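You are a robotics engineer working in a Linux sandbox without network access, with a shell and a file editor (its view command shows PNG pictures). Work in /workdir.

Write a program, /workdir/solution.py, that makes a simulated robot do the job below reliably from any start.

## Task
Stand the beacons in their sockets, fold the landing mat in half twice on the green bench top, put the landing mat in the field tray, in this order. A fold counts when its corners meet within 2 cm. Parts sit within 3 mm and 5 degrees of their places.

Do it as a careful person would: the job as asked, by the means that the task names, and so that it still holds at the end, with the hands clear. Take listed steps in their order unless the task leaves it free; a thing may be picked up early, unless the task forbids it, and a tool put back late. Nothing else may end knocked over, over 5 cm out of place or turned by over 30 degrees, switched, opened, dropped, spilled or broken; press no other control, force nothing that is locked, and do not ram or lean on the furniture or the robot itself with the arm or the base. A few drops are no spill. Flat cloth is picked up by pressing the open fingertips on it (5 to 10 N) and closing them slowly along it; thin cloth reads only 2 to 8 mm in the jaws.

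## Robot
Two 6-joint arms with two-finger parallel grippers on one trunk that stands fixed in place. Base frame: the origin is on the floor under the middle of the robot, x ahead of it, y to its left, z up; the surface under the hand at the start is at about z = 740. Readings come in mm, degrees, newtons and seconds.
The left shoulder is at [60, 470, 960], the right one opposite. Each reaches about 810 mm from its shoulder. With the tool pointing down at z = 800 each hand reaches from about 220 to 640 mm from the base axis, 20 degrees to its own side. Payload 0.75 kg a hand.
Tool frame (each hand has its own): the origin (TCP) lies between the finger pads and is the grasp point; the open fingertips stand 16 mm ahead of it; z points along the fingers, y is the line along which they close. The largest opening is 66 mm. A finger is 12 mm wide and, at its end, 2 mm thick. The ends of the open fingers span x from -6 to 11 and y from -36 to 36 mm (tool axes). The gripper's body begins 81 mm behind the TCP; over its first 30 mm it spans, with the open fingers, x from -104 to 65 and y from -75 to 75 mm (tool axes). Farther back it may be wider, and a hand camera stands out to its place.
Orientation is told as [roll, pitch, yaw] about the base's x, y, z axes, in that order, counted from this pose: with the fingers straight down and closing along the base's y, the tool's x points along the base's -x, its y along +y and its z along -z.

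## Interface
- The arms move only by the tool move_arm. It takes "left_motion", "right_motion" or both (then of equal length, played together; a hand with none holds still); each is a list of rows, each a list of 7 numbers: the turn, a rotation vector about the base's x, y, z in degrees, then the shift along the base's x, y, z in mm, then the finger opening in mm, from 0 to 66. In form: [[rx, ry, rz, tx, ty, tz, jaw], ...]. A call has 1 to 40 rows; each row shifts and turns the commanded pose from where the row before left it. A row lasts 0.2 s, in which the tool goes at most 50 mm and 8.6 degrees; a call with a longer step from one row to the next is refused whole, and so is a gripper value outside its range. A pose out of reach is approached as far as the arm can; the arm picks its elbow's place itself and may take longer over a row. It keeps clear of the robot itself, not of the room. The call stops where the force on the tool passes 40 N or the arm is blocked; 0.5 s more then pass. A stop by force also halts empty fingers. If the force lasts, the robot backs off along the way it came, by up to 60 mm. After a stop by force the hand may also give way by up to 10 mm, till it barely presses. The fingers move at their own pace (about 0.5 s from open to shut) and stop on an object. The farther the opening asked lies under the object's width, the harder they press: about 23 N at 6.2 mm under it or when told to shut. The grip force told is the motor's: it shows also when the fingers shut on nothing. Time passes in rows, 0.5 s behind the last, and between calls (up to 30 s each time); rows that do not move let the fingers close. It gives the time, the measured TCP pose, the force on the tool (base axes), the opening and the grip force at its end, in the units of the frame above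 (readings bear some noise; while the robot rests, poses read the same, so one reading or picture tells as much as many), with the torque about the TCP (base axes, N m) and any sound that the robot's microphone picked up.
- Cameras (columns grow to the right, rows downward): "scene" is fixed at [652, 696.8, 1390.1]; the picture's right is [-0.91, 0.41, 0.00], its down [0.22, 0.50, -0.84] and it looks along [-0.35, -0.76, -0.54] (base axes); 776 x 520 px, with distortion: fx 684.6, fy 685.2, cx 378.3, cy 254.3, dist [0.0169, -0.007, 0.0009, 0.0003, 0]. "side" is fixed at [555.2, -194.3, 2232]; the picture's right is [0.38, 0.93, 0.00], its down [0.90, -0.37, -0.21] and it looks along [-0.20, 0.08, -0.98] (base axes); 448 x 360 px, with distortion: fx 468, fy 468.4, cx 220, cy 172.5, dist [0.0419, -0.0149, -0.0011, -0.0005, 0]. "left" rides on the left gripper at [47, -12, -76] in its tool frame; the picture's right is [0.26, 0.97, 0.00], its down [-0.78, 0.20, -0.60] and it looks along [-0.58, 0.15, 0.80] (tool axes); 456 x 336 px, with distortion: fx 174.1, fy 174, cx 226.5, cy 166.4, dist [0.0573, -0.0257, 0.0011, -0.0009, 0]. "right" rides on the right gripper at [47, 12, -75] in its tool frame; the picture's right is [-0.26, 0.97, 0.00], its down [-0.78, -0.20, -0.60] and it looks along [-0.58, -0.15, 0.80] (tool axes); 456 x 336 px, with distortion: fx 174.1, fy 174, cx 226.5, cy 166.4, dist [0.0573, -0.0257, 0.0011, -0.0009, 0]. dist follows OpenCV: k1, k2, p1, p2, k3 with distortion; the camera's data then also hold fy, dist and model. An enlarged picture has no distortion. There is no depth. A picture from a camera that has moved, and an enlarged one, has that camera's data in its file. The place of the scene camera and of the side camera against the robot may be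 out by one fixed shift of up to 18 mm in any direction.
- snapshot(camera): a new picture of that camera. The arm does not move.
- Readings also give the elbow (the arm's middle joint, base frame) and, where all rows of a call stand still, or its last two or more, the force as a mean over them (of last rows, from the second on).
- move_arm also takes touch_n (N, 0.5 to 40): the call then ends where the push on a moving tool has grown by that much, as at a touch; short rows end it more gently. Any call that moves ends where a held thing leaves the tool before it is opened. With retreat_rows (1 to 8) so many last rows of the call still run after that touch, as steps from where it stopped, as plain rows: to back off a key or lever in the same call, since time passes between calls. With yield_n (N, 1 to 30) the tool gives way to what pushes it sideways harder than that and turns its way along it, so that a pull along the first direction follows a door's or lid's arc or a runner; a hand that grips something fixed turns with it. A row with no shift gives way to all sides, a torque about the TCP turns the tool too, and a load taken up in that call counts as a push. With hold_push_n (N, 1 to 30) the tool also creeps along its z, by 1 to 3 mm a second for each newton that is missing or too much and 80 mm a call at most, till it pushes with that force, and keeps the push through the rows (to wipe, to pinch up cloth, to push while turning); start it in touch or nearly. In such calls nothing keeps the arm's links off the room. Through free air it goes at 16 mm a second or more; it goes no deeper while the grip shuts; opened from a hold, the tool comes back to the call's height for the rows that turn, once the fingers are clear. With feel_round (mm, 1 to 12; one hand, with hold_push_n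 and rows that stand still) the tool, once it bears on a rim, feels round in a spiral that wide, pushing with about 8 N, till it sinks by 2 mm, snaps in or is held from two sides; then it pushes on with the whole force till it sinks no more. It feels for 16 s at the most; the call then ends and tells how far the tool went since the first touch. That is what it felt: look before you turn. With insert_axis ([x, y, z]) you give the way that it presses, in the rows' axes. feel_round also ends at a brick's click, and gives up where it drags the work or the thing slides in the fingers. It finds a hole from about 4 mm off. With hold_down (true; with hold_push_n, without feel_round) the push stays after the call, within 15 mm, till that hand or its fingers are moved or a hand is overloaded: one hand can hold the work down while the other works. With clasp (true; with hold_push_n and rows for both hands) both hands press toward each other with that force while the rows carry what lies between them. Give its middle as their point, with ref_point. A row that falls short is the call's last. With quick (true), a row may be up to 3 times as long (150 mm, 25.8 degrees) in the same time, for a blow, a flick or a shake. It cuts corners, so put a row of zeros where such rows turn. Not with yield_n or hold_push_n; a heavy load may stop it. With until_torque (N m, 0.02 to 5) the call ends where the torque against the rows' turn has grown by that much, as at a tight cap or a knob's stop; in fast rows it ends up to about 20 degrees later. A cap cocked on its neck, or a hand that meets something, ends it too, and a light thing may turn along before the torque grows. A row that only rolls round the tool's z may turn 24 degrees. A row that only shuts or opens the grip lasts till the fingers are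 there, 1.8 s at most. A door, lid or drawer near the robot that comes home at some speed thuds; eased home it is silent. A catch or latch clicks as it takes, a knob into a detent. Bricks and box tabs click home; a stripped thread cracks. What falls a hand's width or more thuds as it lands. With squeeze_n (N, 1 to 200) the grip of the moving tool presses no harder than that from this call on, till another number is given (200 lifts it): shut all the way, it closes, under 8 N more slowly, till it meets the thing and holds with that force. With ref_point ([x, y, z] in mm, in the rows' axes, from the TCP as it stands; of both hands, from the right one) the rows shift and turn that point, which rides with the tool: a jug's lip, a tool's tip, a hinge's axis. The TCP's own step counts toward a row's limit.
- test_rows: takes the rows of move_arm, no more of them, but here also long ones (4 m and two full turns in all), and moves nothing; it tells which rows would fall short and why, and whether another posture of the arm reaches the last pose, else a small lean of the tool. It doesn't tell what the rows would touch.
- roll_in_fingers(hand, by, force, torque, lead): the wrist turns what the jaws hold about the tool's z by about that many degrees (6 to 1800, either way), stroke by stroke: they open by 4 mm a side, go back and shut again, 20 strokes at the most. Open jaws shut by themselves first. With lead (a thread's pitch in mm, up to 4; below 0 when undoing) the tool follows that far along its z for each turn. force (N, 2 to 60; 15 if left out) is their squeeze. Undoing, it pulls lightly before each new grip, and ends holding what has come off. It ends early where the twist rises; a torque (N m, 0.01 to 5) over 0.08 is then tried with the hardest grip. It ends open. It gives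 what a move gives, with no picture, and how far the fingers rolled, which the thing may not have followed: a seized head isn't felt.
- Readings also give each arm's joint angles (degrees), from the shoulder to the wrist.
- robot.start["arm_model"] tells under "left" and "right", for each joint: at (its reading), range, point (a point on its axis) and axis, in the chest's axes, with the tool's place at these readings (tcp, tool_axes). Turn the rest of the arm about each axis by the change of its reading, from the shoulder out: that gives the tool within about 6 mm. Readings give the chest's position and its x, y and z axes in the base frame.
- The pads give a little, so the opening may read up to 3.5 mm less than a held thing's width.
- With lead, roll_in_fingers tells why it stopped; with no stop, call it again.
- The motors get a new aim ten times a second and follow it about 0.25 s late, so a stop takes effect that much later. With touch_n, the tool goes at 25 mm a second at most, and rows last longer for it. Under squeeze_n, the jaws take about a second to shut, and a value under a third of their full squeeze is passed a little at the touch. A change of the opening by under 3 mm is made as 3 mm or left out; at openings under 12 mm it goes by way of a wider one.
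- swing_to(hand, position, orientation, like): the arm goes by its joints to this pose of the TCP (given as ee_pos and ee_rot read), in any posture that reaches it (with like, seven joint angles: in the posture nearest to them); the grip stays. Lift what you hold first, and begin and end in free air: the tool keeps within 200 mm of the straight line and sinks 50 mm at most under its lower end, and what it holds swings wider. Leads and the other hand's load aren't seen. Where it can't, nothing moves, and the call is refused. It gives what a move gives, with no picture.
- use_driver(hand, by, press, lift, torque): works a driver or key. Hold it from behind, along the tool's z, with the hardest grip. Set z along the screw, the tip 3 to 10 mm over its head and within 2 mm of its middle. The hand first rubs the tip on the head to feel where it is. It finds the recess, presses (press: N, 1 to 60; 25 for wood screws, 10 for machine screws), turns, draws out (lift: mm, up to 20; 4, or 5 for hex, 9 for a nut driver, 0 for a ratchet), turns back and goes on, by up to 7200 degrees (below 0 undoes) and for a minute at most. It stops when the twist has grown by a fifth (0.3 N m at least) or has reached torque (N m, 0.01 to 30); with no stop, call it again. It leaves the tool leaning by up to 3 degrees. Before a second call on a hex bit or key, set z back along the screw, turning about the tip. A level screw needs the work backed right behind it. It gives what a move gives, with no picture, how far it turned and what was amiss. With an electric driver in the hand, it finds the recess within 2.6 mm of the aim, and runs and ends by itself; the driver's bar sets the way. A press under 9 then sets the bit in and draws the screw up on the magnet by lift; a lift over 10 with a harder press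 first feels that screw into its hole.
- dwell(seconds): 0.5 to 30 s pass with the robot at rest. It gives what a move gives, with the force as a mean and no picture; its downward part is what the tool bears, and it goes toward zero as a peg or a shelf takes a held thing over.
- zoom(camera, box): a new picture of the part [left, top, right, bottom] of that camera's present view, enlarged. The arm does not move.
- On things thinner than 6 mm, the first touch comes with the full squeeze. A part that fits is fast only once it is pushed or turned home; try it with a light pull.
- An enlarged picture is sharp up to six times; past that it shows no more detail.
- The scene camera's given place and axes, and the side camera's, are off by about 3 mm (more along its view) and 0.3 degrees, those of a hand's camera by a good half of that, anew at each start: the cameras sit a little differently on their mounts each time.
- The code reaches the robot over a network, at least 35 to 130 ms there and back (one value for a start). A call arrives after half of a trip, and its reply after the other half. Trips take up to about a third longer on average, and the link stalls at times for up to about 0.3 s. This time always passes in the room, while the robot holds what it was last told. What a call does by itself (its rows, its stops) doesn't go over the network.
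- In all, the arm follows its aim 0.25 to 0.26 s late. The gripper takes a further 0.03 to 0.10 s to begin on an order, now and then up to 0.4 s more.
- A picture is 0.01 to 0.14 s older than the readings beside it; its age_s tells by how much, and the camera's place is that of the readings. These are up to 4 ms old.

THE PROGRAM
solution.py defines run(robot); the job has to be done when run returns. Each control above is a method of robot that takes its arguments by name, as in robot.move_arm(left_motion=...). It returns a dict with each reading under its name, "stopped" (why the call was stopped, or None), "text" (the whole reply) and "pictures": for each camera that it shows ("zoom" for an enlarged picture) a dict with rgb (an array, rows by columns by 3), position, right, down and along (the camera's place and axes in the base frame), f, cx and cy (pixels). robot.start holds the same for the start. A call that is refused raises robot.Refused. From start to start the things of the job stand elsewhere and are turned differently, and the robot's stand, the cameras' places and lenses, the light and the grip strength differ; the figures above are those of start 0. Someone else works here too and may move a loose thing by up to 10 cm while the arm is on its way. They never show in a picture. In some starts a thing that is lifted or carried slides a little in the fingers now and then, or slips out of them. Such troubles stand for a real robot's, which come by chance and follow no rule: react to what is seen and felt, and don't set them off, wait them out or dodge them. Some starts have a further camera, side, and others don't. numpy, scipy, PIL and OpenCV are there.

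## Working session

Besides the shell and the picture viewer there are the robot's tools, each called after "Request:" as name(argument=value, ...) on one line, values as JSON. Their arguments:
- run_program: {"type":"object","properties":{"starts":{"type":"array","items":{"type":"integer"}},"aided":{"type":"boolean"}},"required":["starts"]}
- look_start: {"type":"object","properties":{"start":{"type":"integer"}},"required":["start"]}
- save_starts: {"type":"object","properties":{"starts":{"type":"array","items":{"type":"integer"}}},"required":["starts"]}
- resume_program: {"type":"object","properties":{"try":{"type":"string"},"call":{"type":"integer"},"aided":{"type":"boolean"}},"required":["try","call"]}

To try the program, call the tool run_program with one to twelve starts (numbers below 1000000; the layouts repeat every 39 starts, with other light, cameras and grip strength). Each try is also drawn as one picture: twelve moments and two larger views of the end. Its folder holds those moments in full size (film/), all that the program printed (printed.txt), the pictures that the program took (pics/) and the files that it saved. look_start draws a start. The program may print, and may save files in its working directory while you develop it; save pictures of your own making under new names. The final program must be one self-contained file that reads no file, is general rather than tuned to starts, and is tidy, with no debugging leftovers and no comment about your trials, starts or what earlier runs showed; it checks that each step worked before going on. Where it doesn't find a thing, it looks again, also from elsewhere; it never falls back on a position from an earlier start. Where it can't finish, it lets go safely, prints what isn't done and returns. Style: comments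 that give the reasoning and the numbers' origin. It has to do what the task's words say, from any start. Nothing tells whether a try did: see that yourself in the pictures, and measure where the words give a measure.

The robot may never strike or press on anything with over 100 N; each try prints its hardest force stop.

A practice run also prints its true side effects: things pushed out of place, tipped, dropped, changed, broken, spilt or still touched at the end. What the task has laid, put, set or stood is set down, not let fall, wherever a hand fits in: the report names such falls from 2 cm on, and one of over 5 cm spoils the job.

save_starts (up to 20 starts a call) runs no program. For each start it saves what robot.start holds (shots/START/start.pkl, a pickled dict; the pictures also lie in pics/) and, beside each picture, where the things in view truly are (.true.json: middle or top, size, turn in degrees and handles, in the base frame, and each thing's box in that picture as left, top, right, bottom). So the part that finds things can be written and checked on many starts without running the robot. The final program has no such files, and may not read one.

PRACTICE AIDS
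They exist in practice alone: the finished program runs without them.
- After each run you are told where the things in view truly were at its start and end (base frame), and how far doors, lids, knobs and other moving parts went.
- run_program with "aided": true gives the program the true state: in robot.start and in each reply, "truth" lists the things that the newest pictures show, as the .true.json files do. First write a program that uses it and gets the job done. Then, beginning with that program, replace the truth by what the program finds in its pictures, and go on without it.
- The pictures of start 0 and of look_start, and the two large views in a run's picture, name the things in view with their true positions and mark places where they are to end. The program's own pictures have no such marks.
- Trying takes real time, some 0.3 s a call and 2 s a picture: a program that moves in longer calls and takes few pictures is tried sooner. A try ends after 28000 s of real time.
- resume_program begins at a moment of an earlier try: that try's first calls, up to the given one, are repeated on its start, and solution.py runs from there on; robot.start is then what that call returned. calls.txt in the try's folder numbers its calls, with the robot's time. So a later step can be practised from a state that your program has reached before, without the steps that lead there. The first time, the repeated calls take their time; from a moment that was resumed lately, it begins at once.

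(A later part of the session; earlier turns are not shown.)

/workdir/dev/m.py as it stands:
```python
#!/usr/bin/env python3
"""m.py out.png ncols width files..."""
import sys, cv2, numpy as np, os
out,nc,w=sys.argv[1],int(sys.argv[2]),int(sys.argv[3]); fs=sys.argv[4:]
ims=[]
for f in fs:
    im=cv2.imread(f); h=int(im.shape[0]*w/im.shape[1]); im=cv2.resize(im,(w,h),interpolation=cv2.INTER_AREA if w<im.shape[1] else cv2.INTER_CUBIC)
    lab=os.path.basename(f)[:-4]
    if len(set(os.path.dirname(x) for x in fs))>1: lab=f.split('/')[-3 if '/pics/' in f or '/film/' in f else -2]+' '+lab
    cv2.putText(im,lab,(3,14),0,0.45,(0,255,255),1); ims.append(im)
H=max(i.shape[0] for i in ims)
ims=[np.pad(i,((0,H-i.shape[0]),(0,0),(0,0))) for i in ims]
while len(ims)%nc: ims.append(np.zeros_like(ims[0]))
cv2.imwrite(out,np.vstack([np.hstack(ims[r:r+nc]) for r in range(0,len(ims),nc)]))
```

```bash
cd /workdir && cat src/05_dev.py src/10_geometry.py && python3 dev/kv.py 4 400 0 $(for s in 1 17 3 7 20 11 14 16 19 33; do ls runs/039_start$s/k*_BEFORE.pkl; done)
```

```text
import pickle, os, time, re
DEV = dict(calls=0, n=0, truth=None, quiet=False)
def rnd(v, k=0):
    import numpy as np
    v = np.round(np.asarray(v, float), k)
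    return (v.astype(int) if k == 0 else v).tolist()
def say(*a):
    with open('log.txt', 'a') as f: print(*a, file=f)
def log_move(rig, rows, options):
    r = rig.readings; out = []
    for h in rows:
        P = rig.pose(h); e = Rotation.from_matrix(P.R @ FINGERS_DOWN).as_euler('xyz', degrees=True)
        out.append(('%s %s %s F%s o%.1f g%.0f' % (h[0], rnd(P.p, 1), rnd(e, 1), rnd(r[h + '_force']), r[h + '_opening'], r[h + '_finger_force'])).replace(', ', ','))
    DEV['calls'] += 1
    n = len(next(iter(rows.values())))
    if r['clock'] - DEV.get('clock', 0) < 0.2 * n + 0.3 or 'short' in r['text'] or 'left the' in r['text']: say('  TEXT', n, 'rows:', ' / '.join(l for l in r['text'].splitlines() if not re.match(r'(left_|right_|chest|clock)', l))[:400])
    DEV['clock'] = r['clock']
    say(' %d t=%.0f' % (DEV['calls'], r['clock']), ' | '.join(out), ' '.join(k for k in options if k != 'insert_axis'), (r['stopped'] or '')[:110], r.get('sound') or '')
def log_truth(reply):
    DEV['calls'] += 1
    t = reply.get('truth')
    if t:
        t = t['things'] if isinstance(t, dict) else t
        DEV['truth'] = t
        for m in t:
            if m['name'] == 'landing mat' and m['own_corners'] != DEV.get('mat'):
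                DEV['mat'] = m['own_corners']; say('  TRUE mat', rnd(m['own_corners']), 'top', m['top_z'], 'open', m['lies_open'])
def log_fit(rig, side, view, marks, fit):
    say(('  fit d%d %s %s %s sd%s %d/%d' % (DEV['n'] + 1, side, rnd(fit.turn, 1), rnd(fit.shift), rnd(fit.spread[:3], 1) + rnd(fit.spread[3:]), fit.met.sum(), fit.in_sight.sum())).replace(', ', ','))
    im = view.rgb.copy(); uv = marks_in_picture(view, marks)[1]
    for (u, v), ok in zip(uv[fit.in_sight], fit.met[fit.in_sight]): cv2.circle(im, (int(round(u)), int(round(v))), 1, (0, 0, 255) if ok else (255, 0, 255), -1)
    save('fit_' + side, im)
def save(name, im):
    DEV['n'] += 1
    cv2.imwrite('d%03d_%s.png' % (DEV['n'], name), np.clip(im, 0, 255).astype(np.uint8)[..., ::-1])
def save_plan(name, plan, lines=(), dots=()):
    im = np.clip(plan.rgb, 0, 255).astype(np.uint8)
    for l in lines: cv2.polylines(im, [np.round(np.asarray(l) - plan.low).astype(np.int32)], False, (0, 255, 255), 1)
    for d in dots: cv2.circle(im, tuple(int(x) for x in np.round(np.asarray(d)[:2] - plan.low)), 3, (255, 0, 255), -1)
    save(name, im.transpose(1, 0, 2)[::-1, ::-1])
def log_dome(view, foot, uv, offset):
    if norm(foot - view.eye) > 400: return
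    say('  dome d%d' % (DEV['n'] + 1), rnd(foot, 1), 'n', len(offset), 'rms %.2f' % np.sqrt(np.mean(offset**2)))
    if DEV['quiet']: return
    im = cv2.resize(view.rgb, None, fx=2, fy=2, interpolation=cv2.INTER_CUBIC)
    cv2.polylines(im, [np.round(silhouette(view, foot + BEACON) * 2 + 0.5).astype(np.int32)], True, (0, 255, 255), 1)
    for u, v in uv: cv2.circle(im, (int(round(2 * u + .5)), int(round(2 * v + .5))), 1, (0, 0, 255), -1)
    save('dome', im)
def own():
    """True corners in the program's frame."""
    t = np.array(DEV['mat'], float); (y0, d0), (y1, d1) = DEV['frame']
    t[:, :2] += d0 + np.outer((t[:, 1] - y0) / (y1 - y0), d1 - d0); t[:, 2] -= 740
    return t
def set_frame(room, mat):
    ty = min((-445, -495, -545), key=lambda y: abs(y - room.tray.origin[1])); c0 = np.array(DEV['mat'][0][:2])
    seen = min((c.tip for c in mat.corners()), key=lambda p: np.linalg.norm(p - c0)); d0 = room.tray.origin - [273, ty]
    DEV['frame'] = (ty, d0), (c0[1], (seen - c0 + d0) / 2 if np.linalg.norm(seen - c0 - d0) < 14 else d0); say('frame', rnd(d0), rnd(seen - c0))
def keep(tag, rig, views, **extra):
    DEV['k'] = DEV.get('k', 0) + 1
    d = dict(views=[{k: v for k, v in w.__dict__.items() if k not in ('smooth', 'masks', 'levels')} for w in views], own=own() if 'frame' in DEV and 'mat' in DEV else None,
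             tips={s: rig.tips(s) for s in SIDES}, R={s: rig.pose(s).R for s in SIDES}, **extra)
    pickle.dump(d, open('k%02d_%s.pkl' % (DEV['k'], tag), 'wb'))
def spread(t): return max(np.linalg.norm(p - q) for p in t for q in t)
def opened(): return [m for m in DEV['truth'] if m['name'] == 'landing mat'][0]['lies_open']
def dev_state(rig, tag, low=None, high=None, hands=()):
    views = [rig.fixed_view(n, box(low, high)) for n in rig.fixed] if low is not None else []
    views += [rig.hand_view(s)[0] for s in hands]
    if not views: views = [rig.fixed_view(next(iter(rig.fixed)))]
    keep(tag, rig, views); t = own()
    say(tag, rnd(t), 'tips', rnd([rig.tips(s) - [0, 0, 740] for s in SIDES]), 'far %d' % norm(t[2] - t[3]), 'open', opened())
def report(tag):
    t = own(); say(tag, rnd(t - [*t[:, :2].mean(0), 0]), 'at', rnd(t[:, :2].mean(0)), 'spread', rnd(spread(t)), 'flat', rnd(spread(t[:, :2])), 'open', opened())
LAY = {0: [235, 317], 1: [301, 219], 2: [263, 219], 3: [249, 216], 4: [242, 228], 5: [283, 242], 6: [208, 274], 7: [300, 297], 8: [257, 231], 9: [269, 239], 10: [345, 335], 11: [281, 293], 12: [201, 255], 13: [211, 231], 14: [307, 235], 15: [272, 247], 16: [251, 296], 17: [324, 262], 18: [315, 384], 19: [282, 221], 20: [311, 267], 21: [257, 369], 22: [222, 349], 23: [212, 223], 24: [341, 282], 25: [266, 253], 26: [334, 302], 27: [250, 227], 28: [202, 240], 29: [334, 375], 30: [252, 274], 31: [259, 214], 32: [218, 221], 33: [268, 329], 34: [344, 340], 35: [261, 271], 36: [222, 293], 37: [350, 337], 38: [238, 198]}
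def which(robot):
    t = robot.start['truth']; t = t['things'] if isinstance(t, dict) else t
    c = np.array([m for m in t if m['name'] == 'landing mat'][0]['own_corners'])[0, :2]
    return min(LAY, key=lambda k: norm(c - LAY[k]))
def brief(rig, tag, side):
    rig.hand_view(side); t = own(); say('  ' + tag, rnd(t - [*rig.tips(side)[:2], 0]), 'tips', rnd(rig.tips(side) - [0, 0, 740]), 'spread', rnd(spread(t)))
import copy
import itertools
import re
from functools import cached_property
from typing import NamedTuple

import cv2
import numpy as np
from scipy.spatial.transform import Rotation

# Lengths are in mm, angles in degrees, forces in N; places are in the base frame.
BENCH = 740.0            # height of the bench top, from the task
TIP = 16.0               # the fingertips stand this far ahead of the TCP
WIDE = 66.0              # largest opening
UPPER_ARM, FOREARM, WRIST = 305.8, 300.0, 199.7   # link lengths, from the arm model
SHOULDER = {"left": np.array([60.0, 470.0, 960.0]), "right": np.array([60.0, -470.0, 960.0])}
STAND_FRONT, STAND_TOP = 173.0, 846.0             # the robot's own stand, triangulated in pictures
FINGERS_DOWN = np.diag([-1.0, 1.0, -1.0])         # tool axes at roll = pitch = yaw = 0
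UP = np.array([0.0, 0.0, 1.0])


class Pose(NamedTuple):
    """Place of a TCP and the tool's axes (as columns)."""
    p: np.ndarray
    R: np.ndarray

    def shifted(self, by):
        return Pose(self.p + by, self.R)


def unit(v):
    v = np.asarray(v, float)
    return v / max(np.linalg.norm(v), 1e-9)


def norm(v):
    return np.linalg.norm(v, axis=-1)


def at_height(xy, z):
    return np.array([xy[0], xy[1], z], float)


def way(angle):
    """Level unit vector (x, y) of a heading."""
    return np.array([np.cos(np.radians(angle)), np.sin(np.radians(angle))])


def heading_of(v):
    return float(np.degrees(np.arctan2(v[1], v[0])))


def wrap(angle):
    return (angle + 180.0) % 360.0 - 180.0


def left_of(v):
    """The (x, y) vector or vectors turned a quarter turn to the left."""
    return np.stack([-v[..., 1], v[..., 0]], -1)


def turn(vector):
    return Rotation.from_rotvec(vector, degrees=True).as_matrix()


def turn_vector(R):
    return Rotation.from_matrix(R).as_rotvec(degrees=True)


def tool_axes(heading, lean=0.0):
    """Fingers down, the hand camera looking toward `heading`, the fingertips leaning that way by
    `lean`. The lean is about the closing line, so both fingertips stay at one height."""
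    return Rotation.from_euler("yz", [-lean, heading], degrees=True).as_matrix() @ FINGERS_DOWN


def tips_at(point, R):
    """The pose that has the middle between the fingertips at `point`."""
    return Pose(np.asarray(point, float) - TIP * R[:, 2], R)


def reach_to_spare(side, pose):
    """How much farther out the wrist could go. Joint 2 ends with the upper arm 9 degrees above
    level, which shortens the reach for wrists below that line."""
    d = pose.p - WRIST * pose.R[:, 2] - SHOULDER[side]
    out = np.hypot(d[0], d[1])
    if d[2] > out * np.tan(np.radians(9.0)):
        return UPPER_ARM + FOREARM - np.hypot(out, d[2])
    elbow = UPPER_ARM * way(9.0)
    if out < elbow[0]:
        return FOREARM
    return FOREARM - np.hypot(out - elbow[0], d[2] - elbow[1])


def reaching(side, point, R, sideways=False):
    """The pose with the fingertips at `point` and the axes R, tipped away from the shoulder (or
    only along y) by as little as brings it well within reach."""
    axis = at_height(-left_of(unit((point - SHOULDER[side])[:2] * [not sideways, 1])), 0)
    poses = [tips_at(point, turn(tilt * axis) @ R) for tilt in range(0, 57, 4)]
    return next((pose for pose in poses if reach_to_spare(side, pose) > 20), poses[-1])


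# The hand's bulk as boxes in tool axes: finger rail, hand camera, the housing opposite it, wrist.
HAND_BOXES = np.array([[(-35, -76, -125), (30, 76, -81)], [(30, -32, -100), (66, 32, -60)],
                       [(-104, -28, -150), (-35, 28, -81)], [(-40, -45, -230), (40, 45, -125)]], float)
HAND = np.array([corner for low, high in HAND_BOXES for corner in itertools.product(*zip(low, high))])


def stand_clearance(pose):
    corners = pose.p + HAND @ pose.R.T
    return np.maximum(corners[:, 0] - STAND_FRONT, corners[:, 2] - STAND_TOP).min()


def gap_between(a, b):
    """The gap between two hands, from a grid of points in each to the boxes of the other."""
    grid = np.array(list(itertools.product(np.linspace(0, 1, 6), repeat=3)))
    body = np.vstack([low + (high - low) * grid for low, high in HAND_BOXES])

    def one_way(a, b):
        points = ((a.p + body @ a.R.T - b.p) @ b.R)[:, None]
        return norm(points - np.clip(points, HAND_BOXES[:, 0], HAND_BOXES[:, 1])).min()
    return min(one_way(a, b), one_way(b, a))


def elbow_of(side, pose):
    """The elbow's place (elbow up) for a pose."""
    d = pose.p - WRIST * pose.R[:, 2] - SHOULDER[side]
    out, far = np.hypot(d[0], d[1]), min(norm(d), UPPER_ARM + FOREARM - 1)
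    rise = np.arctan2(d[2], out) + np.arccos((UPPER_ARM**2 + far**2 - FOREARM**2) / (2 * UPPER_ARM * far))
    return SHOULDER[side] + UPPER_ARM * at_height(np.cos(rise) * d[:2] / out, np.sin(rise))


def arm_balls(side, pose):
    """Balls (x, y, z, radius) that cover an arm, to tell what it hides from a camera."""
    wrist, elbow = pose.p - WRIST * pose.R[:, 2], elbow_of(side, pose)
    balls = [(*(a + (b - a) * t), 55.0)
             for a, b in ((SHOULDER[side] - 110 * UP, SHOULDER[side]), (SHOULDER[side], elbow), (elbow, wrist))
             for t in np.linspace(0, 1, 8)]
    hand = [(0, 0, -170, 55), (0, 0, -120, 55), (0, 50, -100, 50), (0, -50, -100, 50), (-75, 0, -120, 55),
            (45, 0, -85, 32), (0, 35, -50, 42), (0, -35, -50, 42), (0, 25, -5, 30), (0, -25, -5, 30)]
    return np.array(balls + [(*(pose.p + pose.R @ ball[:3]), ball[3]) for ball in hand])


def hidden(eye, points, balls):
    """Which points an eye cannot see for the balls or for the robot's stand."""
    d = points - eye
    far = norm(d)
    d = d / far[:, None]
    out = np.zeros(len(points), bool)
    for *middle, radius in balls:
        to = np.array(middle) - eye
        along = d @ to
        out |= (along > 0) & (along < far + radius) & (to @ to - along**2 < radius**2)
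    if eye[2] > STAND_TOP:
        crossing = eye[0] + d[:, 0] * (STAND_TOP - eye[2]) / np.minimum(d[:, 2], -1e-6)
        out |= crossing < STAND_FRONT + 4
    return out
```

```bash
cd /workdir && cat src/30_rig.py src/35_room.py src/25_mat.py
```

```text
# ---------------------------------------------------------------- the robot

SIDES = ("left", "right")
OUTWARD = {"left": 1, "right": -1}
LOST = "the held thing left the tool"      # two reasons for which the robot ends a call
SHORT = "out of reach"


class Trouble(Exception):
    """A step did not work; the text says which."""


class Rig:
    """The arms and cameras. Poses given to it and taken from it are true poses in the frame of
    the main fixed camera; it keeps, for each hand, how far the readings lie from those."""

    def __init__(self, robot):
        self.robot = robot
        self.readings = robot.start
        pictures = robot.start["pictures"]
        if "scene" not in pictures: pictures = {n: robot.snapshot(camera=n)["pictures"][n] for n in ("side", "scene")}  #DEV
        if "clock" not in robot.start: self.readings = robot.dwell(seconds=0.5)  #DEV
        self.fixed = {name: View(pictures[name]) for name in ("side", "scene") if name in pictures}
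        self.fixed_fits = {}
        self.jaw = dict.fromkeys(SIDES, WIDE)
        self.error = {side: Pose(np.zeros(3), np.eye(3)) for side in SIDES}
        self.located = dict.fromkeys(SIDES, False)

    def read_pose(self, side):
        R = Rotation.from_euler("xyz", self.readings[side + "_ee_rot"], degrees=True).as_matrix() @ FINGERS_DOWN
        return Pose(np.array(self.readings[side + "_ee_pos"], float), R)

    def pose(self, side):
        read, error = self.read_pose(side), self.error[side]
        return Pose(read.p + error.p, error.R @ read.R)

    def tips(self, side):
        pose = self.pose(side)
        return pose.p + TIP * pose.R[:, 2]

    def opening(self, side):
        return self.readings[side + "_opening"]

    def play(self, rows, **options):
        """One call of move_arm with rows of (turn, shift, jaw) for each hand; returns why it ended early."""
        motions = {side + "_motion": [[*map(float, w), *map(float, d), float(jaw)] for w, d, jaw in some]
                   for side, some in rows.items()}
        self.readings = self.robot.move_arm(**motions, **options)
        for side, some in rows.items():
            self.jaw[side] = some[-1][2]
        log_move(self, rows, options)  #DEV
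        return self.readings["stopped"] or next((why for why in (LOST, SHORT) if why in self.readings["text"]), None)

    def follow(self, paths, step=40.0, jaws=None, again=0, **options):
        """Move the hands together through lists of poses, `step` mm a row at the most. Rows are
        reckoned from the measured pose, so the joints' lag does not pile up. A pose out of reach
        ends the robot's call; the path then goes on with the next one. In free air the path may
        be taken up `again` after a stop: a stretched arm's force reading jumps now and then."""
        last = {side: self.pose(side) for side in paths}
        rows, leg_of_row = {side: [] for side in paths}, []
        jaws = {**self.jaw, **(jaws or {})}
        for number, goals in enumerate(zip(*paths.values())):
            legs = {side: (turn_vector(goal.R @ last[side].R.T), goal.p - last[side].p)
                    for side, goal in zip(paths, goals)}
            count = int(max(max(norm(w) / 8.0, norm(d) / step) for w, d in legs.values())) + 1
            for side, (w, d) in legs.items():
                rows[side] += [(w / count, d / count, jaws[side])] * count
            leg_of_row += [number] * count
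            last = dict(zip(paths, goals))
        for first in range(0, len(leg_of_row), 40):
            why = self.play({side: some[first:first + 40] for side, some in rows.items()}, **options)
            if why == SHORT or why and again:
                row = re.search(r"row (\d+)", self.readings["text"])
                leg = leg_of_row[min(first + (int(row.group(1)) if row else 40), len(leg_of_row)) - 1]
                rest = {side: path[leg + (why == SHORT):] for side, path in paths.items()}
                return self.follow(rest, step, jaws, again - (why != SHORT), **options)
            if why:
                return why
        return None

    def go(self, goals, **options):
        return self.follow({side: [goal] for side, goal in goals.items()}, **options)

    def go_apart(self, goals, **options):
        """Both hands to new poses, well apart while they turn."""
        wide = {side: np.array([0.0, 90.0 * OUTWARD[side], 0.0]) for side in SIDES}
        return self.follow({side: [self.pose(side).shifted(wide[side]), goal.shifted(wide[side]), goal]
                            for side, goal in goals.items()}, step=48.0, **options)

    def settle(self, goals, within=1.5, degrees=0.5, tries=3):
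        """Joint friction leaves the tool short of its aim; repeating the rest closes in on it."""
        for _ in range(tries):
            off = {side: goal for side, goal in goals.items()
                   if norm(goal.p - self.pose(side).p) > within
                   or norm(turn_vector(goal.R @ self.pose(side).R.T)) > degrees}
            if not off or self.go(off):
                break

    def set_jaws(self, jaws, **options):
        return self.play({side: [(np.zeros(3), np.zeros(3), jaw)] for side, jaw in jaws.items()}, **options)

    def hold_still(self, sides, rows, **options):
        return self.play({side: [(np.zeros(3), np.zeros(3), self.jaw[side])] * rows for side in sides}, **options)

    def rise(self, sides, height, step=25.0):
        """Straight up until the fingertips are that high over the bench. After a press the command
        lies up to 30 mm under the tool, and a call ends when something comes off the fingers, so
        one move may not get there."""
        goals = {side: self.pose(side).shifted((BENCH + height - self.tips(side)[2]) * UP) for side in sides}
        for _ in range(4):
            low = {side: goal for side, goal in goals.items() if self.pose(side).p[2] < goal.p[2] - 3 - height / 8}
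            if not low:
                break
            self.go(low, step=step)

    def lift(self, sides, by, step=25.0):
        self.rise(sides, min(self.tips(side)[2] for side in sides) - BENCH + by, step)

    def park(self, sides=SIDES):
        """Straight up, then out beside the shoulders, where the arms hide nothing on the bench."""
        for _ in range(3):
            paths = {}
            for side in sides:
                now, out = self.pose(side), np.sign(SHOULDER[side][1])
                goal = Pose(np.array([235.0, 625.0 * out, 1050.0]), tool_axes(0))
                if norm(goal.p - now.p) > 40:
                    up = now.shifted(UP * max(0.0, 900.0 - now.p[2]))
                    via = Pose(np.array([340.0, 420.0 * out, 1030.0]), goal.R) if now.p[1] * out < 420 else goal
                    paths[side] = [up, via, goal]
            if paths:
                self.follow(paths, step=48.0)

    def balls(self, sides=SIDES):
        return np.vstack([arm_balls(side, self.pose(side)) for side in sides])

    def fixed_view(self, name, around=None):
        """A new picture from a fixed camera, enlarged on the points `around` if given."""
        if around is None:
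            reply = self.robot.snapshot(camera=name)
            view = View(reply["pictures"][name], name)
        else:
            whole = self.fixed[name]
            uv = np.clip(whole.project(around), 0, whole.size)
            half = np.clip((np.ptp(uv, axis=0) / whole.size).max(), 1 / 6, 1) * whole.size / 2
            middle = np.clip((uv.min(0) + uv.max(0)) / 2, half, whole.size - half)
            reply = self.robot.zoom(camera=name, box=[int(x) for x in (*(middle - half), *(middle + half))])
            view = View(reply["pictures"]["zoom"], name)
        log_truth(reply)  #DEV
        if name in self.fixed_fits:
            fit = self.fixed_fits[name]
            view.correct(turn(fit.turn), fit.shift, view.eye)
        view.blind = arm_shadow(view, self.balls())
        return view

    def hand_view(self, side, marks=None, load=None):
        """A new picture from a hand's camera, and the fit that places it among the marks. A good
        fit renews the hand's error: readings are off by up to 6 degrees and, with the fixed
        camera's own shift, 20 mm; from pose to pose that changes by about 1.5 degrees and 4 mm."""
        reply = self.robot.snapshot(camera=side)
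        view = View(reply["pictures"][side], side)
        log_truth(reply)  #DEV
        read, error = self.read_pose(side), self.error[side]
        shadow = finger_shadow(view, read, self.opening(side))
        view.correct(error.R, error.p, read.p)
        view.blind = shadow | arm_shadow(view, self.balls([s for s in SIDES if s != side]))
        if marks is None:
            return view, None
        if load is not None:
            view.blind |= shadow_of(view, load)
        pivot, doubt = read.p + error.p, (1.5, 4.0) if self.located[side] else (4.0, 10.0)
        fit = locate(view, marks, pivot, doubt)
        if fit.met.sum() < 0.6 * fit.in_sight.sum():     # perhaps caught on the wrong edges
            others = [locate(view, marks, pivot, doubt, first=first) for first in doubt[0] * np.r_[np.eye(3), -np.eye(3)]]
            fit = max([fit] + others, key=lambda f: f.met.sum())
        good = fit.met.sum() >= max(20, 0.3 * fit.in_sight.sum())
        if good:
            view.correct(turn(fit.turn), fit.shift, pivot)
            self.error[side] = Pose(error.p + fit.shift, turn(fit.turn) @ error.R)
            self.located[side] = True
        log_fit(self, side + ('' if good else '_BAD'), view, marks, fit)  #DEV
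        return view, fit if good else None


# ---------------------------------------------------------------- what lies where

def box(low, high, z=BENCH):
    return np.array([(x, y, z) for x in (low[0], high[0]) for y in (low[1], high[1])], float)


class Room:
    """What the cameras last showed of the bench, the tray, the beacons and the mat."""

    def __init__(self, rig):
        self.rig = rig
        self.main = next(iter(rig.fixed))
        self.bench = self.cloth = np.zeros((0, 7))
        self.tray, self.beacons = None, []

    @property
    def marks(self):
        return np.vstack([self.bench, self.cloth] + ([self.tray.marks()] if self.tray else []))

    def forget_mat(self):
        """Once the mat has been touched, its old edges would mislead the hands' cameras."""
        self.cloth = self.cloth[:0]

    def survey(self):
        rig = self.rig
        rig.park()
        whole = rig.fixed_view(self.main)
        self.bench = bench_marks(whole)
        self.cloth = edge_marks(whole, ORANGE, 9.0)
        for name in rig.fixed:
            if name != self.main:
                other = rig.fixed_view(name)
                rig.fixed_fits[name] = locate(other, self.marks, other.eye, (0.5, 15.0), (20, 12, 8, 5, 4))
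                other.correct(turn(rig.fixed_fits[name].turn), rig.fixed_fits[name].shift, other.eye)  #DEV
                log_fit(rig, name, other, self.marks, rig.fixed_fits[name])  #DEV
        self.look_at_tray()

    def views_of(self, low, high, marks):
        """Pictures of a part of the bench, one after another for as long as more are asked for:
        from the fixed cameras, then from the right hand held high over it."""
        for name in self.rig.fixed:
            yield self.rig.fixed_view(name, box(low, high))
        for y in (-480.0, -250.0):
            self.rig.go({"right": Pose(np.array([340.0, y, 1040.0]), tool_axes(0, -15))}, step=48.0)
            yield self.rig.hand_view("right", marks)[0]

    def look_at_tray(self):
        low, high = (150, -800), (600, -150)
        for view in self.views_of(low, high, np.vstack([self.bench, self.cloth])):
            tray = find_tray(view, low, high)
            if tray and view.name in self.rig.fixed:
                view = self.rig.fixed_view(view.name, box(tray.middle - 200, tray.middle + 160))
            tray = tray and fit_tray(view, tray)
            if tray:
                self.tray = tray
                say('tray', view.name, rnd(tray.origin, 1), rnd(heading_of(tray.ahead), 1))  #DEV
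                return
        raise Trouble("the field tray was not found")

    def look_at_beacons(self):
        self.beacons = []
        for view in self.views_of((170, -800), (800, 100), self.marks):
            for foot in find_domes(view):
                if all(norm(foot - other) > 30 for other in self.beacons):
                    fitted = fit_dome(view, foot + 4 * UP * self.tray.covers(foot), 0.5)
                    self.beacons.append(foot if fitted is None else fitted)
            if len(self.beacons) >= 3:
                break
        say('beacons', rnd(self.beacons))  #DEV

    def free_spot(self, near):
        """The place on bare bench, 55 mm from everything, that is nearest to `near`."""
        low, high = near - 200, near + 200
        plan = Plan([self.rig.fixed_view(name, box(low, high)) for name in self.rig.fixed], low, high)
        spots = np.argwhere(morph(plan.masks[GREEN] | ~plan.known, cv2.MORPH_ERODE, 55))[:, ::-1] + plan.low
        spots = spots[(spots[:, 0] > 280) & ~self.tray.covers(spots, 55)]
        return at_height(spots[norm(spots - near).argmin()] if len(spots) else near, BENCH)

    def look_at_mat(self, low=(150, -250), high=(800, 600)):
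        views = [self.rig.fixed_view(name, box(low, high)) for name in self.rig.fixed]
        self.cloth = edge_marks(views[0], ORANGE, 9.0)
        mat = Mat(Plan(views, low, high))
        if mat.outline is not None: save_plan('mat', mat.plan, [mat.outline], [c.tip for c in mat.corners()]); say('mat', rnd([c.tip for c in mat.corners()]), 'area %.2f' % (mat.area / MAT**2), mat.whole)  #DEV
        return mat


# ---------------------------------------------------------------- the mat in a plan

MAT = 360.0      # the mat's side and the width of its dark hem, measured in enlarged pictures
HEM = 8.0


class Corner(NamedTuple):
    """A corner of the mat's outline: its tip and the directions of its two edges. Seen from the
    tip, `port` is the edge on the left."""
    tip: np.ndarray
    port: np.ndarray
    starboard: np.ndarray

    @property
    def inward(self):
        return unit(self.port + self.starboard)


class Mat:
    """The mat's outline in a plan: the largest orange patch with its print and its hem."""

    def __init__(self, plan):
        self.plan = plan
        self.outline = None
        count, labels, stats, _ = cv2.connectedComponentsWithStats(
            morph(morph(plan.masks[ORANGE], cv2.MORPH_OPEN, 1), cv2.MORPH_CLOSE, 12).astype(np.uint8))
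        if count < 2 or stats[1:, cv2.CC_STAT_AREA].max() < 2000:
            return
        cloth = labels == 1 + stats[1:, cv2.CC_STAT_AREA].argmax()
        # At a square corner the hem reaches 1.4 times its width beyond the orange.
        hem = morph(cloth, cv2.MORPH_DILATE, int(1.5 * HEM) + 2) & ~plan.masks[GREEN] & ~plan.masks[AMBER] & plan.known
        rim = max(cv2.findContours(morph(cloth | hem, cv2.MORPH_OPEN, 1).astype(np.uint8), cv2.RETR_EXTERNAL,
                                   cv2.CHAIN_APPROX_NONE)[0], key=cv2.contourArea)
        if cv2.contourArea(rim, True) < 0:
            rim = rim[::-1]
        self.mask = cv2.fillPoly(np.zeros(cloth.shape, np.uint8), [rim], 1) > 0
        self.outline = rim[:, 0] + plan.low     # counterclockwise
        self.area = float(self.mask.sum())
        self.middle = np.argwhere(self.mask).mean(0)[::-1] + plan.low
        self.whole = not (morph(self.mask, cv2.MORPH_DILATE, 4) & ~plan.known).any()

    def corners(self):
        """The four corners of the largest quadrilateral in the outline, counterclockwise."""
        hull = np.sort(cv2.convexHull(self.outline.astype(np.float32), returnPoints=False)[:, 0])
        points = self.outline[hull]
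        best, picked = -1.0, None
        for i in range(len(points)):
            for j in range(i + 2, len(points)):
                height = (points - points[i]) @ left_of(points[j] - points[i])
                if np.ptp(height) > best:
                    best, picked = np.ptp(height), (i, j, height.argmin(), height.argmax())
        return [self.corner_at(hull[k]) for k in sorted(picked)]

    def corner_at(self, index):
        n = len(self.outline)
        tip = self.outline[index]
        edges = []
        for sense in (-1, 1):
            run = self.outline[(index + sense * np.arange(1, 70)) % n]
            run = run[(norm(run - tip) > 6) & (norm(run - tip) < 50)]
            edges.append(unit(run.mean(0) - tip) if len(run) else unit(self.middle - tip))
        return Corner(tip.astype(float), *edges)
```

View /workdir/view/a.png

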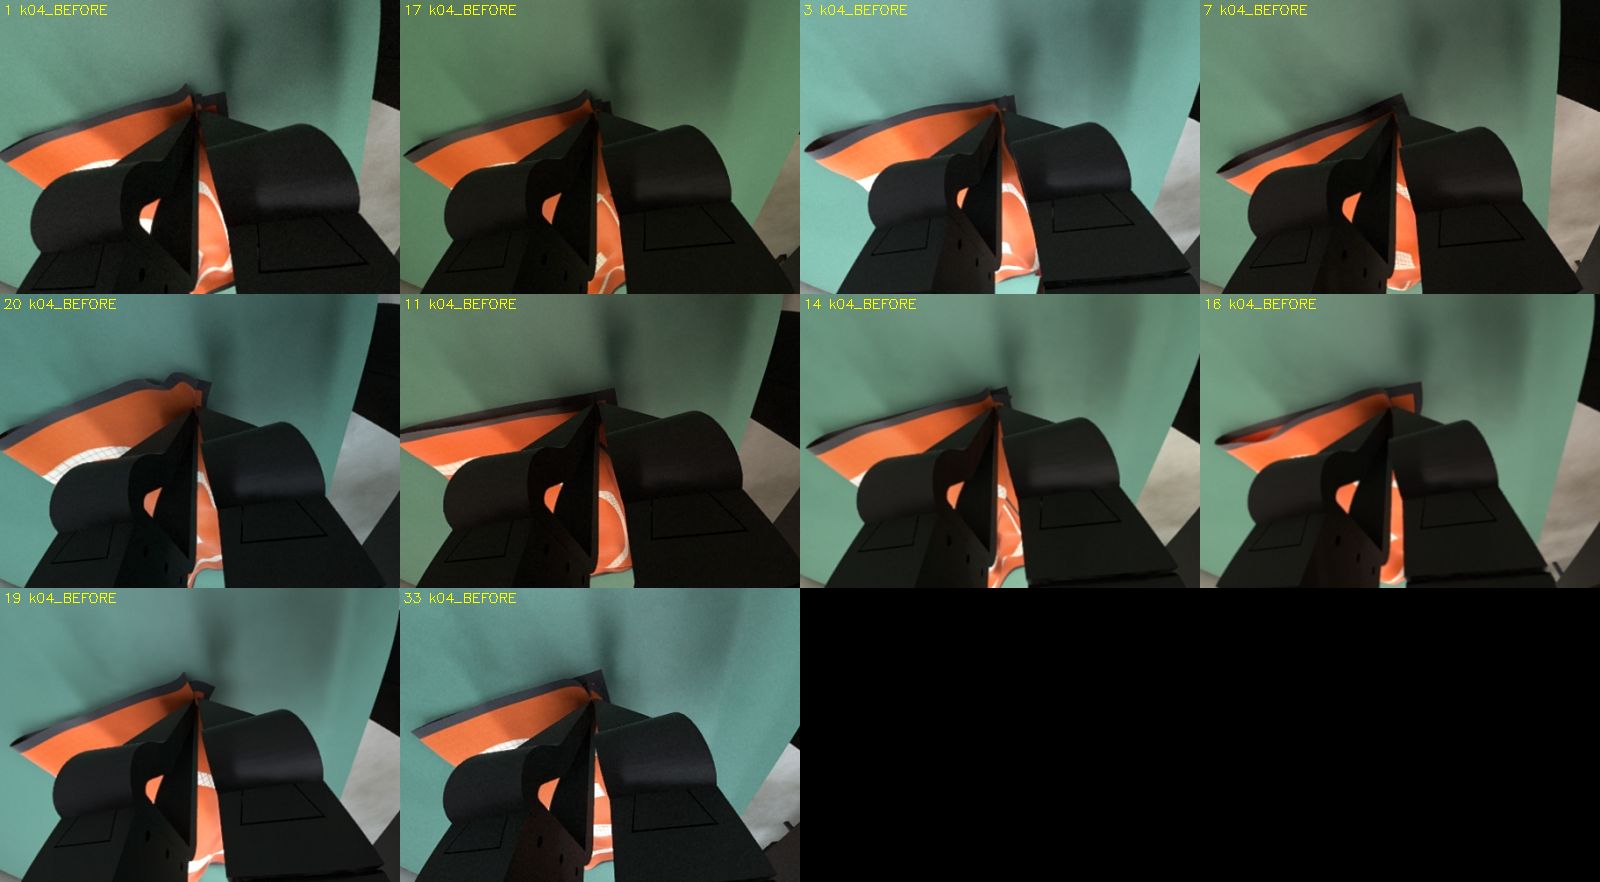

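```bash
cd /workdir && cat src/20_vision.py; python3 dev/m.py view/b.png 4 400 $(for s in 1 3 6 7 20 14 16 33 2 5 9 12; do ls shots/$s/pics/*side*.png | head -1; done)
```

```text
# ---------------------------------------------------------------- pictures

GREEN, ORANGE, YELLOW, AMBER = range(4)   # bench, mat, sockets, beacon domes


class View:
    """A picture with its camera. `blind` marks pixels that show the robot itself."""

    def __init__(self, picture, name=""):
        self.name = name
        self.rgb = np.asarray(picture["rgb"])
        self.eye = np.array(picture["position"], float)
        self.axes = np.array([picture["right"], picture["down"], picture["along"]], float)
        self.f = np.array([picture["f"], picture.get("fy", picture["f"])], float)
        self.centre = np.array([picture["cx"], picture["cy"]], float)
        self.dist = np.array(picture.get("dist", np.zeros(5)), float)
        self.size = np.array(self.rgb.shape[1::-1])
        self.blind = np.zeros(self.rgb.shape[:2], bool)

    def correct(self, R, shift, pivot):
        """Turn the camera about `pivot` and shift it."""
        self.eye = pivot + shift + R @ (self.eye - pivot)
        self.axes = self.axes @ R.T

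    def project(self, points):
        q = (np.asarray(points, float) - self.eye) @ self.axes.T
        x, y = (q[..., k] / np.maximum(q[..., 2], 1e-3) for k in (0, 1))
        k1, k2, p1, p2, k3 = self.dist
        r = np.minimum(x * x + y * y, 3.0)    # the lens model folds back outside the picture
        gain = 1 + r * (k1 + r * (k2 + r * k3))
        uv = np.stack([x * gain + 2 * p1 * x * y + p2 * (r + 2 * x * x),
                       y * gain + p1 * (r + 2 * y * y) + 2 * p2 * x * y], -1) * self.f + self.centre
        return np.where((q[..., 2:] > 5) & (np.abs(x) + np.abs(y) < 6)[..., None], uv, -1e4)

    def rays(self, uv):
        K = np.array([[self.f[0], 0, self.centre[0]], [0, self.f[1], self.centre[1]], [0, 0, 1]])
        flat = cv2.undistortPoints(np.array(uv, float).reshape(-1, 1, 2), K, self.dist).reshape(-1, 2)
        return np.c_[flat, np.ones(len(flat))] @ self.axes

    def on_plane(self, uv, z=BENCH):
        d = self.rays(uv)
        return self.eye + d * ((z - self.eye[2]) / np.minimum(d[:, 2], -1e-3))[:, None]

    def inside(self, uv, margin=2):
        return ((uv >= margin) & (uv <= self.size - 1 - margin)).all(-1)

    def sees(self, points):
        uv = self.project(points)
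        return self.inside(uv) & (self.sample(self.blind, uv) == 0)

    @staticmethod
    def sample(image, uv):
        uv = np.asarray(uv, np.float32)
        grid = uv.reshape(len(uv), -1, 2)
        got = cv2.remap(np.asarray(image, np.float32), grid[..., 0], grid[..., 1], cv2.INTER_LINEAR,
                        borderMode=cv2.BORDER_REPLICATE)
        return got.reshape(uv.shape[:-1] + image.shape[2:])

    @cached_property
    def smooth(self):
        return balanced(cv2.GaussianBlur(self.rgb.astype(np.float32), (0, 0), 0.8))

    @cached_property
    def masks(self):
        return colour_masks(self.smooth)

    @cached_property
    def levels(self):
        """For each colour a measure that is linear in the pixel, so its steepest step is the edge."""
        r, g, b = np.moveaxis(self.smooth, 2, 0)
        return [2 * g - r - b, r - g, (r + g) / 2 - b, r - b]

    def edges_along(self, colour, uv, normal, reach):
        """From each pixel, the distance along its normal to the nearest place where the colour
        ends (nan where there is none within reach)."""
        t = np.arange(-reach - 3, reach + 4.0)
        line = uv[:, None] + normal[:, None] * t[:, None]
        level, there = self.sample(self.levels[colour], line), self.sample(self.masks[colour], line) > 0.5
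        bad = (self.sample(self.blind, line) > 0) | ~self.inside(line, 1)
        step = level[:, :-2] - level[:, 2:]
        before, here, after = step[:, 1:-3], step[:, 2:-2], step[:, 3:-1]
        ok = ((here >= before) & (here > after) & (here > np.maximum(0.2 * level[:, :-6], 4))
              & (there[:, :-6] | there[:, 1:-5]) & ~(there[:, 5:-1] & there[:, 6:]) & ~bad[:, :-6] & ~bad[:, 6:])
        offset = t[3:-3] + 0.5 * (before - after) / np.minimum(before + after - 2 * here, -1e-6)
        best = np.where(ok, np.abs(offset), np.inf).argmin(1)
        rows = np.arange(len(uv))
        return np.where(ok[rows, best], offset[rows, best], np.nan)


def log_ratios(rgb):
    """u = log(green / red) and v = log(green / blue), which brightness leaves alone, and the brightness."""
    r, g, b = np.moveaxis(np.asarray(rgb, np.float32) + 8, -1, 0)
    return np.log(g / r), np.log(g / b), np.maximum(r, g)


def balanced(rgb):
    """The picture without its camera's colour cast. A cast moves all colours along u + v = 0, and
    the bench, at (0.30, 0.14) in neutral light, shows by how much."""
    u, v, top = log_ratios(rgb[::4, ::4])
    bench = (u + v > 0.27) & (u > 0) & (v > -0.2) & (v < 0.5) & (top > 42)
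    cast = np.median((u - v)[bench]) / 2 - 0.08 if bench.mean() > 0.03 else 0.0
    return rgb * np.exp([cast, 0.0, -cast], dtype=np.float32)


def colour_masks(rgb):
    """Colour classes: the bench lies at u + v = 0.44, the mat at (-0.75, 0.65), the domes at
    u = -0.44 and the sockets at u = -0.2, both with v over 0.7."""
    u, v, top = log_ratios(rgb)
    return [(u + v > 0.27) & (u > 0.08) & (v > -0.1) & (v < 0.4) & (top > 42),
            (u < -0.42) & (v > 0.25) & (v < -1.45 * u) & (top > 75),
            (u > -0.33) & (u < 0) & (v > 0.5) & (top > 55),
            (u <= -0.29) & (v > 0.5) & (v > -1.55 * u) & (top > 48)]


def finger_shadow(view, pose, opening):
    """Pixels of a hand's picture that its own fingers cover: hulls of the tapering fingers, with
    a margin for the camera's mount."""
    mask = np.zeros(view.rgb.shape[:2], np.uint8)
    hull = np.array([(x, y, z) for xs, ys, z in (((-7, 8), (-1, 3), 17), ((-14, 19), (-1, 27), -45),
                                                 ((-14, 19), (-1, 27), -80)) for x in xs for y in ys], float)
    for sign in (-1, 1):
        points = (hull + [0, opening / 2, 0]) * [1, sign, 1]
        q = (points @ pose.R.T + pose.p - view.eye) @ view.axes.T
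        uv = q[:, :2] / np.maximum(q[:, 2:], 4) * view.f + view.centre
        cv2.fillConvexPoly(mask, cv2.convexHull(np.clip(uv, -5e3, 5e3).astype(np.int32)), 1)
    return cv2.dilate(mask, np.ones((9, 9), np.uint8)) > 0


def arm_shadow(view, balls):
    """Pixels whose sight of the bench the arms or the stand cut off (worked out on a coarse grid)."""
    w, h = view.size
    u, v = np.meshgrid(np.arange(2, w, 4.0), np.arange(2, h, 4.0))
    cut = hidden(view.eye, view.on_plane(np.c_[u.ravel(), v.ravel()]), balls).reshape(u.shape)
    return cv2.resize(cut.astype(np.uint8), (int(w), int(h)), interpolation=cv2.INTER_NEAREST) > 0


# A mark is a point on an edge where a colour ends: x, y, foot and top height of the wall that it
# belongs to (equal for flat edges), the normal (x, y) out of the colour, and the colour.

def edge_marks(view, colour, spacing=5.0):
    """Marks for the edges of a colour in a picture, taken to lie on the bench."""
    mask = cv2.morphologyEx(view.masks[colour].astype(np.uint8), cv2.MORPH_OPEN, np.ones((3, 3), np.uint8))
    rims = [c[:, 0].astype(float) for c in cv2.findContours(mask, cv2.RETR_LIST, cv2.CHAIN_APPROX_NONE)[0]
            if len(c) > 60]
    if not rims:
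        return np.zeros((0, 7))
    uv = np.vstack(rims)
    run = np.vstack([np.roll(c, -3, 0) - np.roll(c, 3, 0) for c in rims])
    straight = norm(run) > 5
    uv, normal = uv[straight], left_of(run[straight]) / norm(run[straight])[:, None]
    offset = view.edges_along(colour, uv, normal, 3)
    found = np.isfinite(offset)
    if not found.any():
        return np.zeros((0, 7))
    uv, normal = uv[found] + normal[found] * offset[found, None], normal[found]
    points = view.on_plane(uv, BENCH + 0.5)
    outward = left_of((view.on_plane(uv + left_of(normal), BENCH + 0.5) - points)[:, :2])
    outward *= np.sign((outward * (view.on_plane(uv + normal, BENCH + 0.5) - points)[:, :2]).sum(1))[:, None]
    marks = np.c_[points, points[:, 2], outward / np.maximum(norm(outward), 1e-9)[:, None], np.full(len(uv), colour)]
    return marks[np.unique(np.round(marks[:, :2] / spacing), axis=0, return_index=True)[1]]


def marks_in_picture(view, marks):
    """The marks' points as the camera sees them (a wall's foot where its face shows, else its
    top), their pixels, their normals in the picture and the pixels per mm across them."""
    outward = np.c_[marks[:, 4:6], np.zeros(len(marks))]
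    facing = ((view.eye[:2] - marks[:, :2]) * outward[:, :2]).sum(1) > 0
    points = np.c_[marks[:, :2], np.where(facing == (marks[:, 6] != GREEN), marks[:, 2], marks[:, 3])]
    uv = view.project(points)
    normal = left_of(view.project(points + np.cross(UP, outward)) - uv)
    normal /= np.maximum(norm(normal), 1e-9)[:, None]
    scale = (normal * (view.project(points + outward) - uv)).sum(1)
    return points, uv, normal * np.sign(scale)[:, None], np.abs(scale)


class Fit(NamedTuple):
    """A camera's correction (turn vector, shift), its standard errors, and which marks were in
    sight and which of those were met."""
    turn: np.ndarray
    shift: np.ndarray
    spread: np.ndarray
    in_sight: np.ndarray
    met: np.ndarray


def locate(view, marks, pivot, doubt, reaches=(30, 24, 16, 10, 6, 4, 4), slack=1.0, first=(0, 0, 0)):
    """The correction of a view's camera that lays the marks on the picture's edges. `doubt` holds
    the prior errors of the turn and of the shift; `slack` is how far (mm) a good mark may be off."""
    view.masks, view.levels     # worked out once, before the view is copied
    start, x = copy.copy(view), np.r_[first, np.zeros(3)]
    prior = np.diag(1 / np.concatenate([np.broadcast_to(d, 3) for d in doubt])**2.0)
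    information = prior

    def moved(by):
        other = copy.copy(start)
        other.correct(turn(by[:3]), by[3:], pivot)
        return other

    for reach in reaches:
        points, uv, normal, scale = marks_in_picture(moved(x), marks)
        in_sight = view.inside(uv, 4) & (view.sample(view.blind, uv) == 0)
        offset = np.full(len(marks), np.nan)
        for colour in np.unique(marks[in_sight, 6]).astype(int):
            some = in_sight & (marks[:, 6] == colour)
            offset[some] = view.edges_along(colour, uv[some], normal[some], reach)
        met = np.isfinite(offset)
        if met.sum() < 10:
            met[:] = False
            break
        points, normal, goal = points[met], normal[met], (uv + normal * offset[:, None])[met]
        noise = np.hypot(0.5, slack * scale[met])
        for _ in range(4):
            now = moved(x).project(points)
            miss = ((goal - now) * normal).sum(1)
            J = np.stack([((moved(x + d).project(points) - now) * normal).sum(1) / 0.05 for d in 0.05 * np.eye(6)], 1)
            # Geman-McClure weights drop raised cloth and wrong matches; neighbouring marks err
            # alike, so each counts as a tenth of a measurement.
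            weight = 0.1 / noise**2 / (1 + (miss / np.maximum(noise, reach / 6))**2)**2
            information = J.T @ (J * weight[:, None]) + prior
            x = x + np.linalg.solve(information, J.T @ (weight * miss) - prior @ x)
        met[met] = np.abs(miss) < 2 * noise
    return Fit(x[:3], x[3:], np.sqrt(np.diag(np.linalg.inv(information))), in_sight, met)


class Plan:
    """The bench seen from straight above at 1 mm a pixel, pieced together from views; the first
    view that shows a place paints it."""

    def __init__(self, views, low, high, z=BENCH + 1):
        self.low = np.floor(low)
        x, y = np.meshgrid(*(np.arange(a, b) for a, b in zip(self.low, high)))
        points = np.dstack([x, y, np.full(x.shape, z)])
        self.rgb, self.known = np.zeros(points.shape, np.float32), np.zeros(x.shape, bool)
        for view in views:
            uv = view.project(points)
            new = view.inside(uv) & (view.sample(view.blind, uv) == 0) & ~self.known
            self.rgb[new] = view.sample(view.smooth, uv)[new]
            self.known |= new
        self.masks = [mask & self.known for mask in colour_masks(self.rgb)]

    def at(self, image, xy):
        return View.sample(image, np.asarray(xy) - self.low)


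def disc(radius):
    return cv2.getStructuringElement(cv2.MORPH_ELLIPSE, (2 * radius + 1, 2 * radius + 1))


def morph(mask, operation, radius):
    return cv2.morphologyEx(mask.astype(np.uint8), operation, disc(radius)) > 0
```

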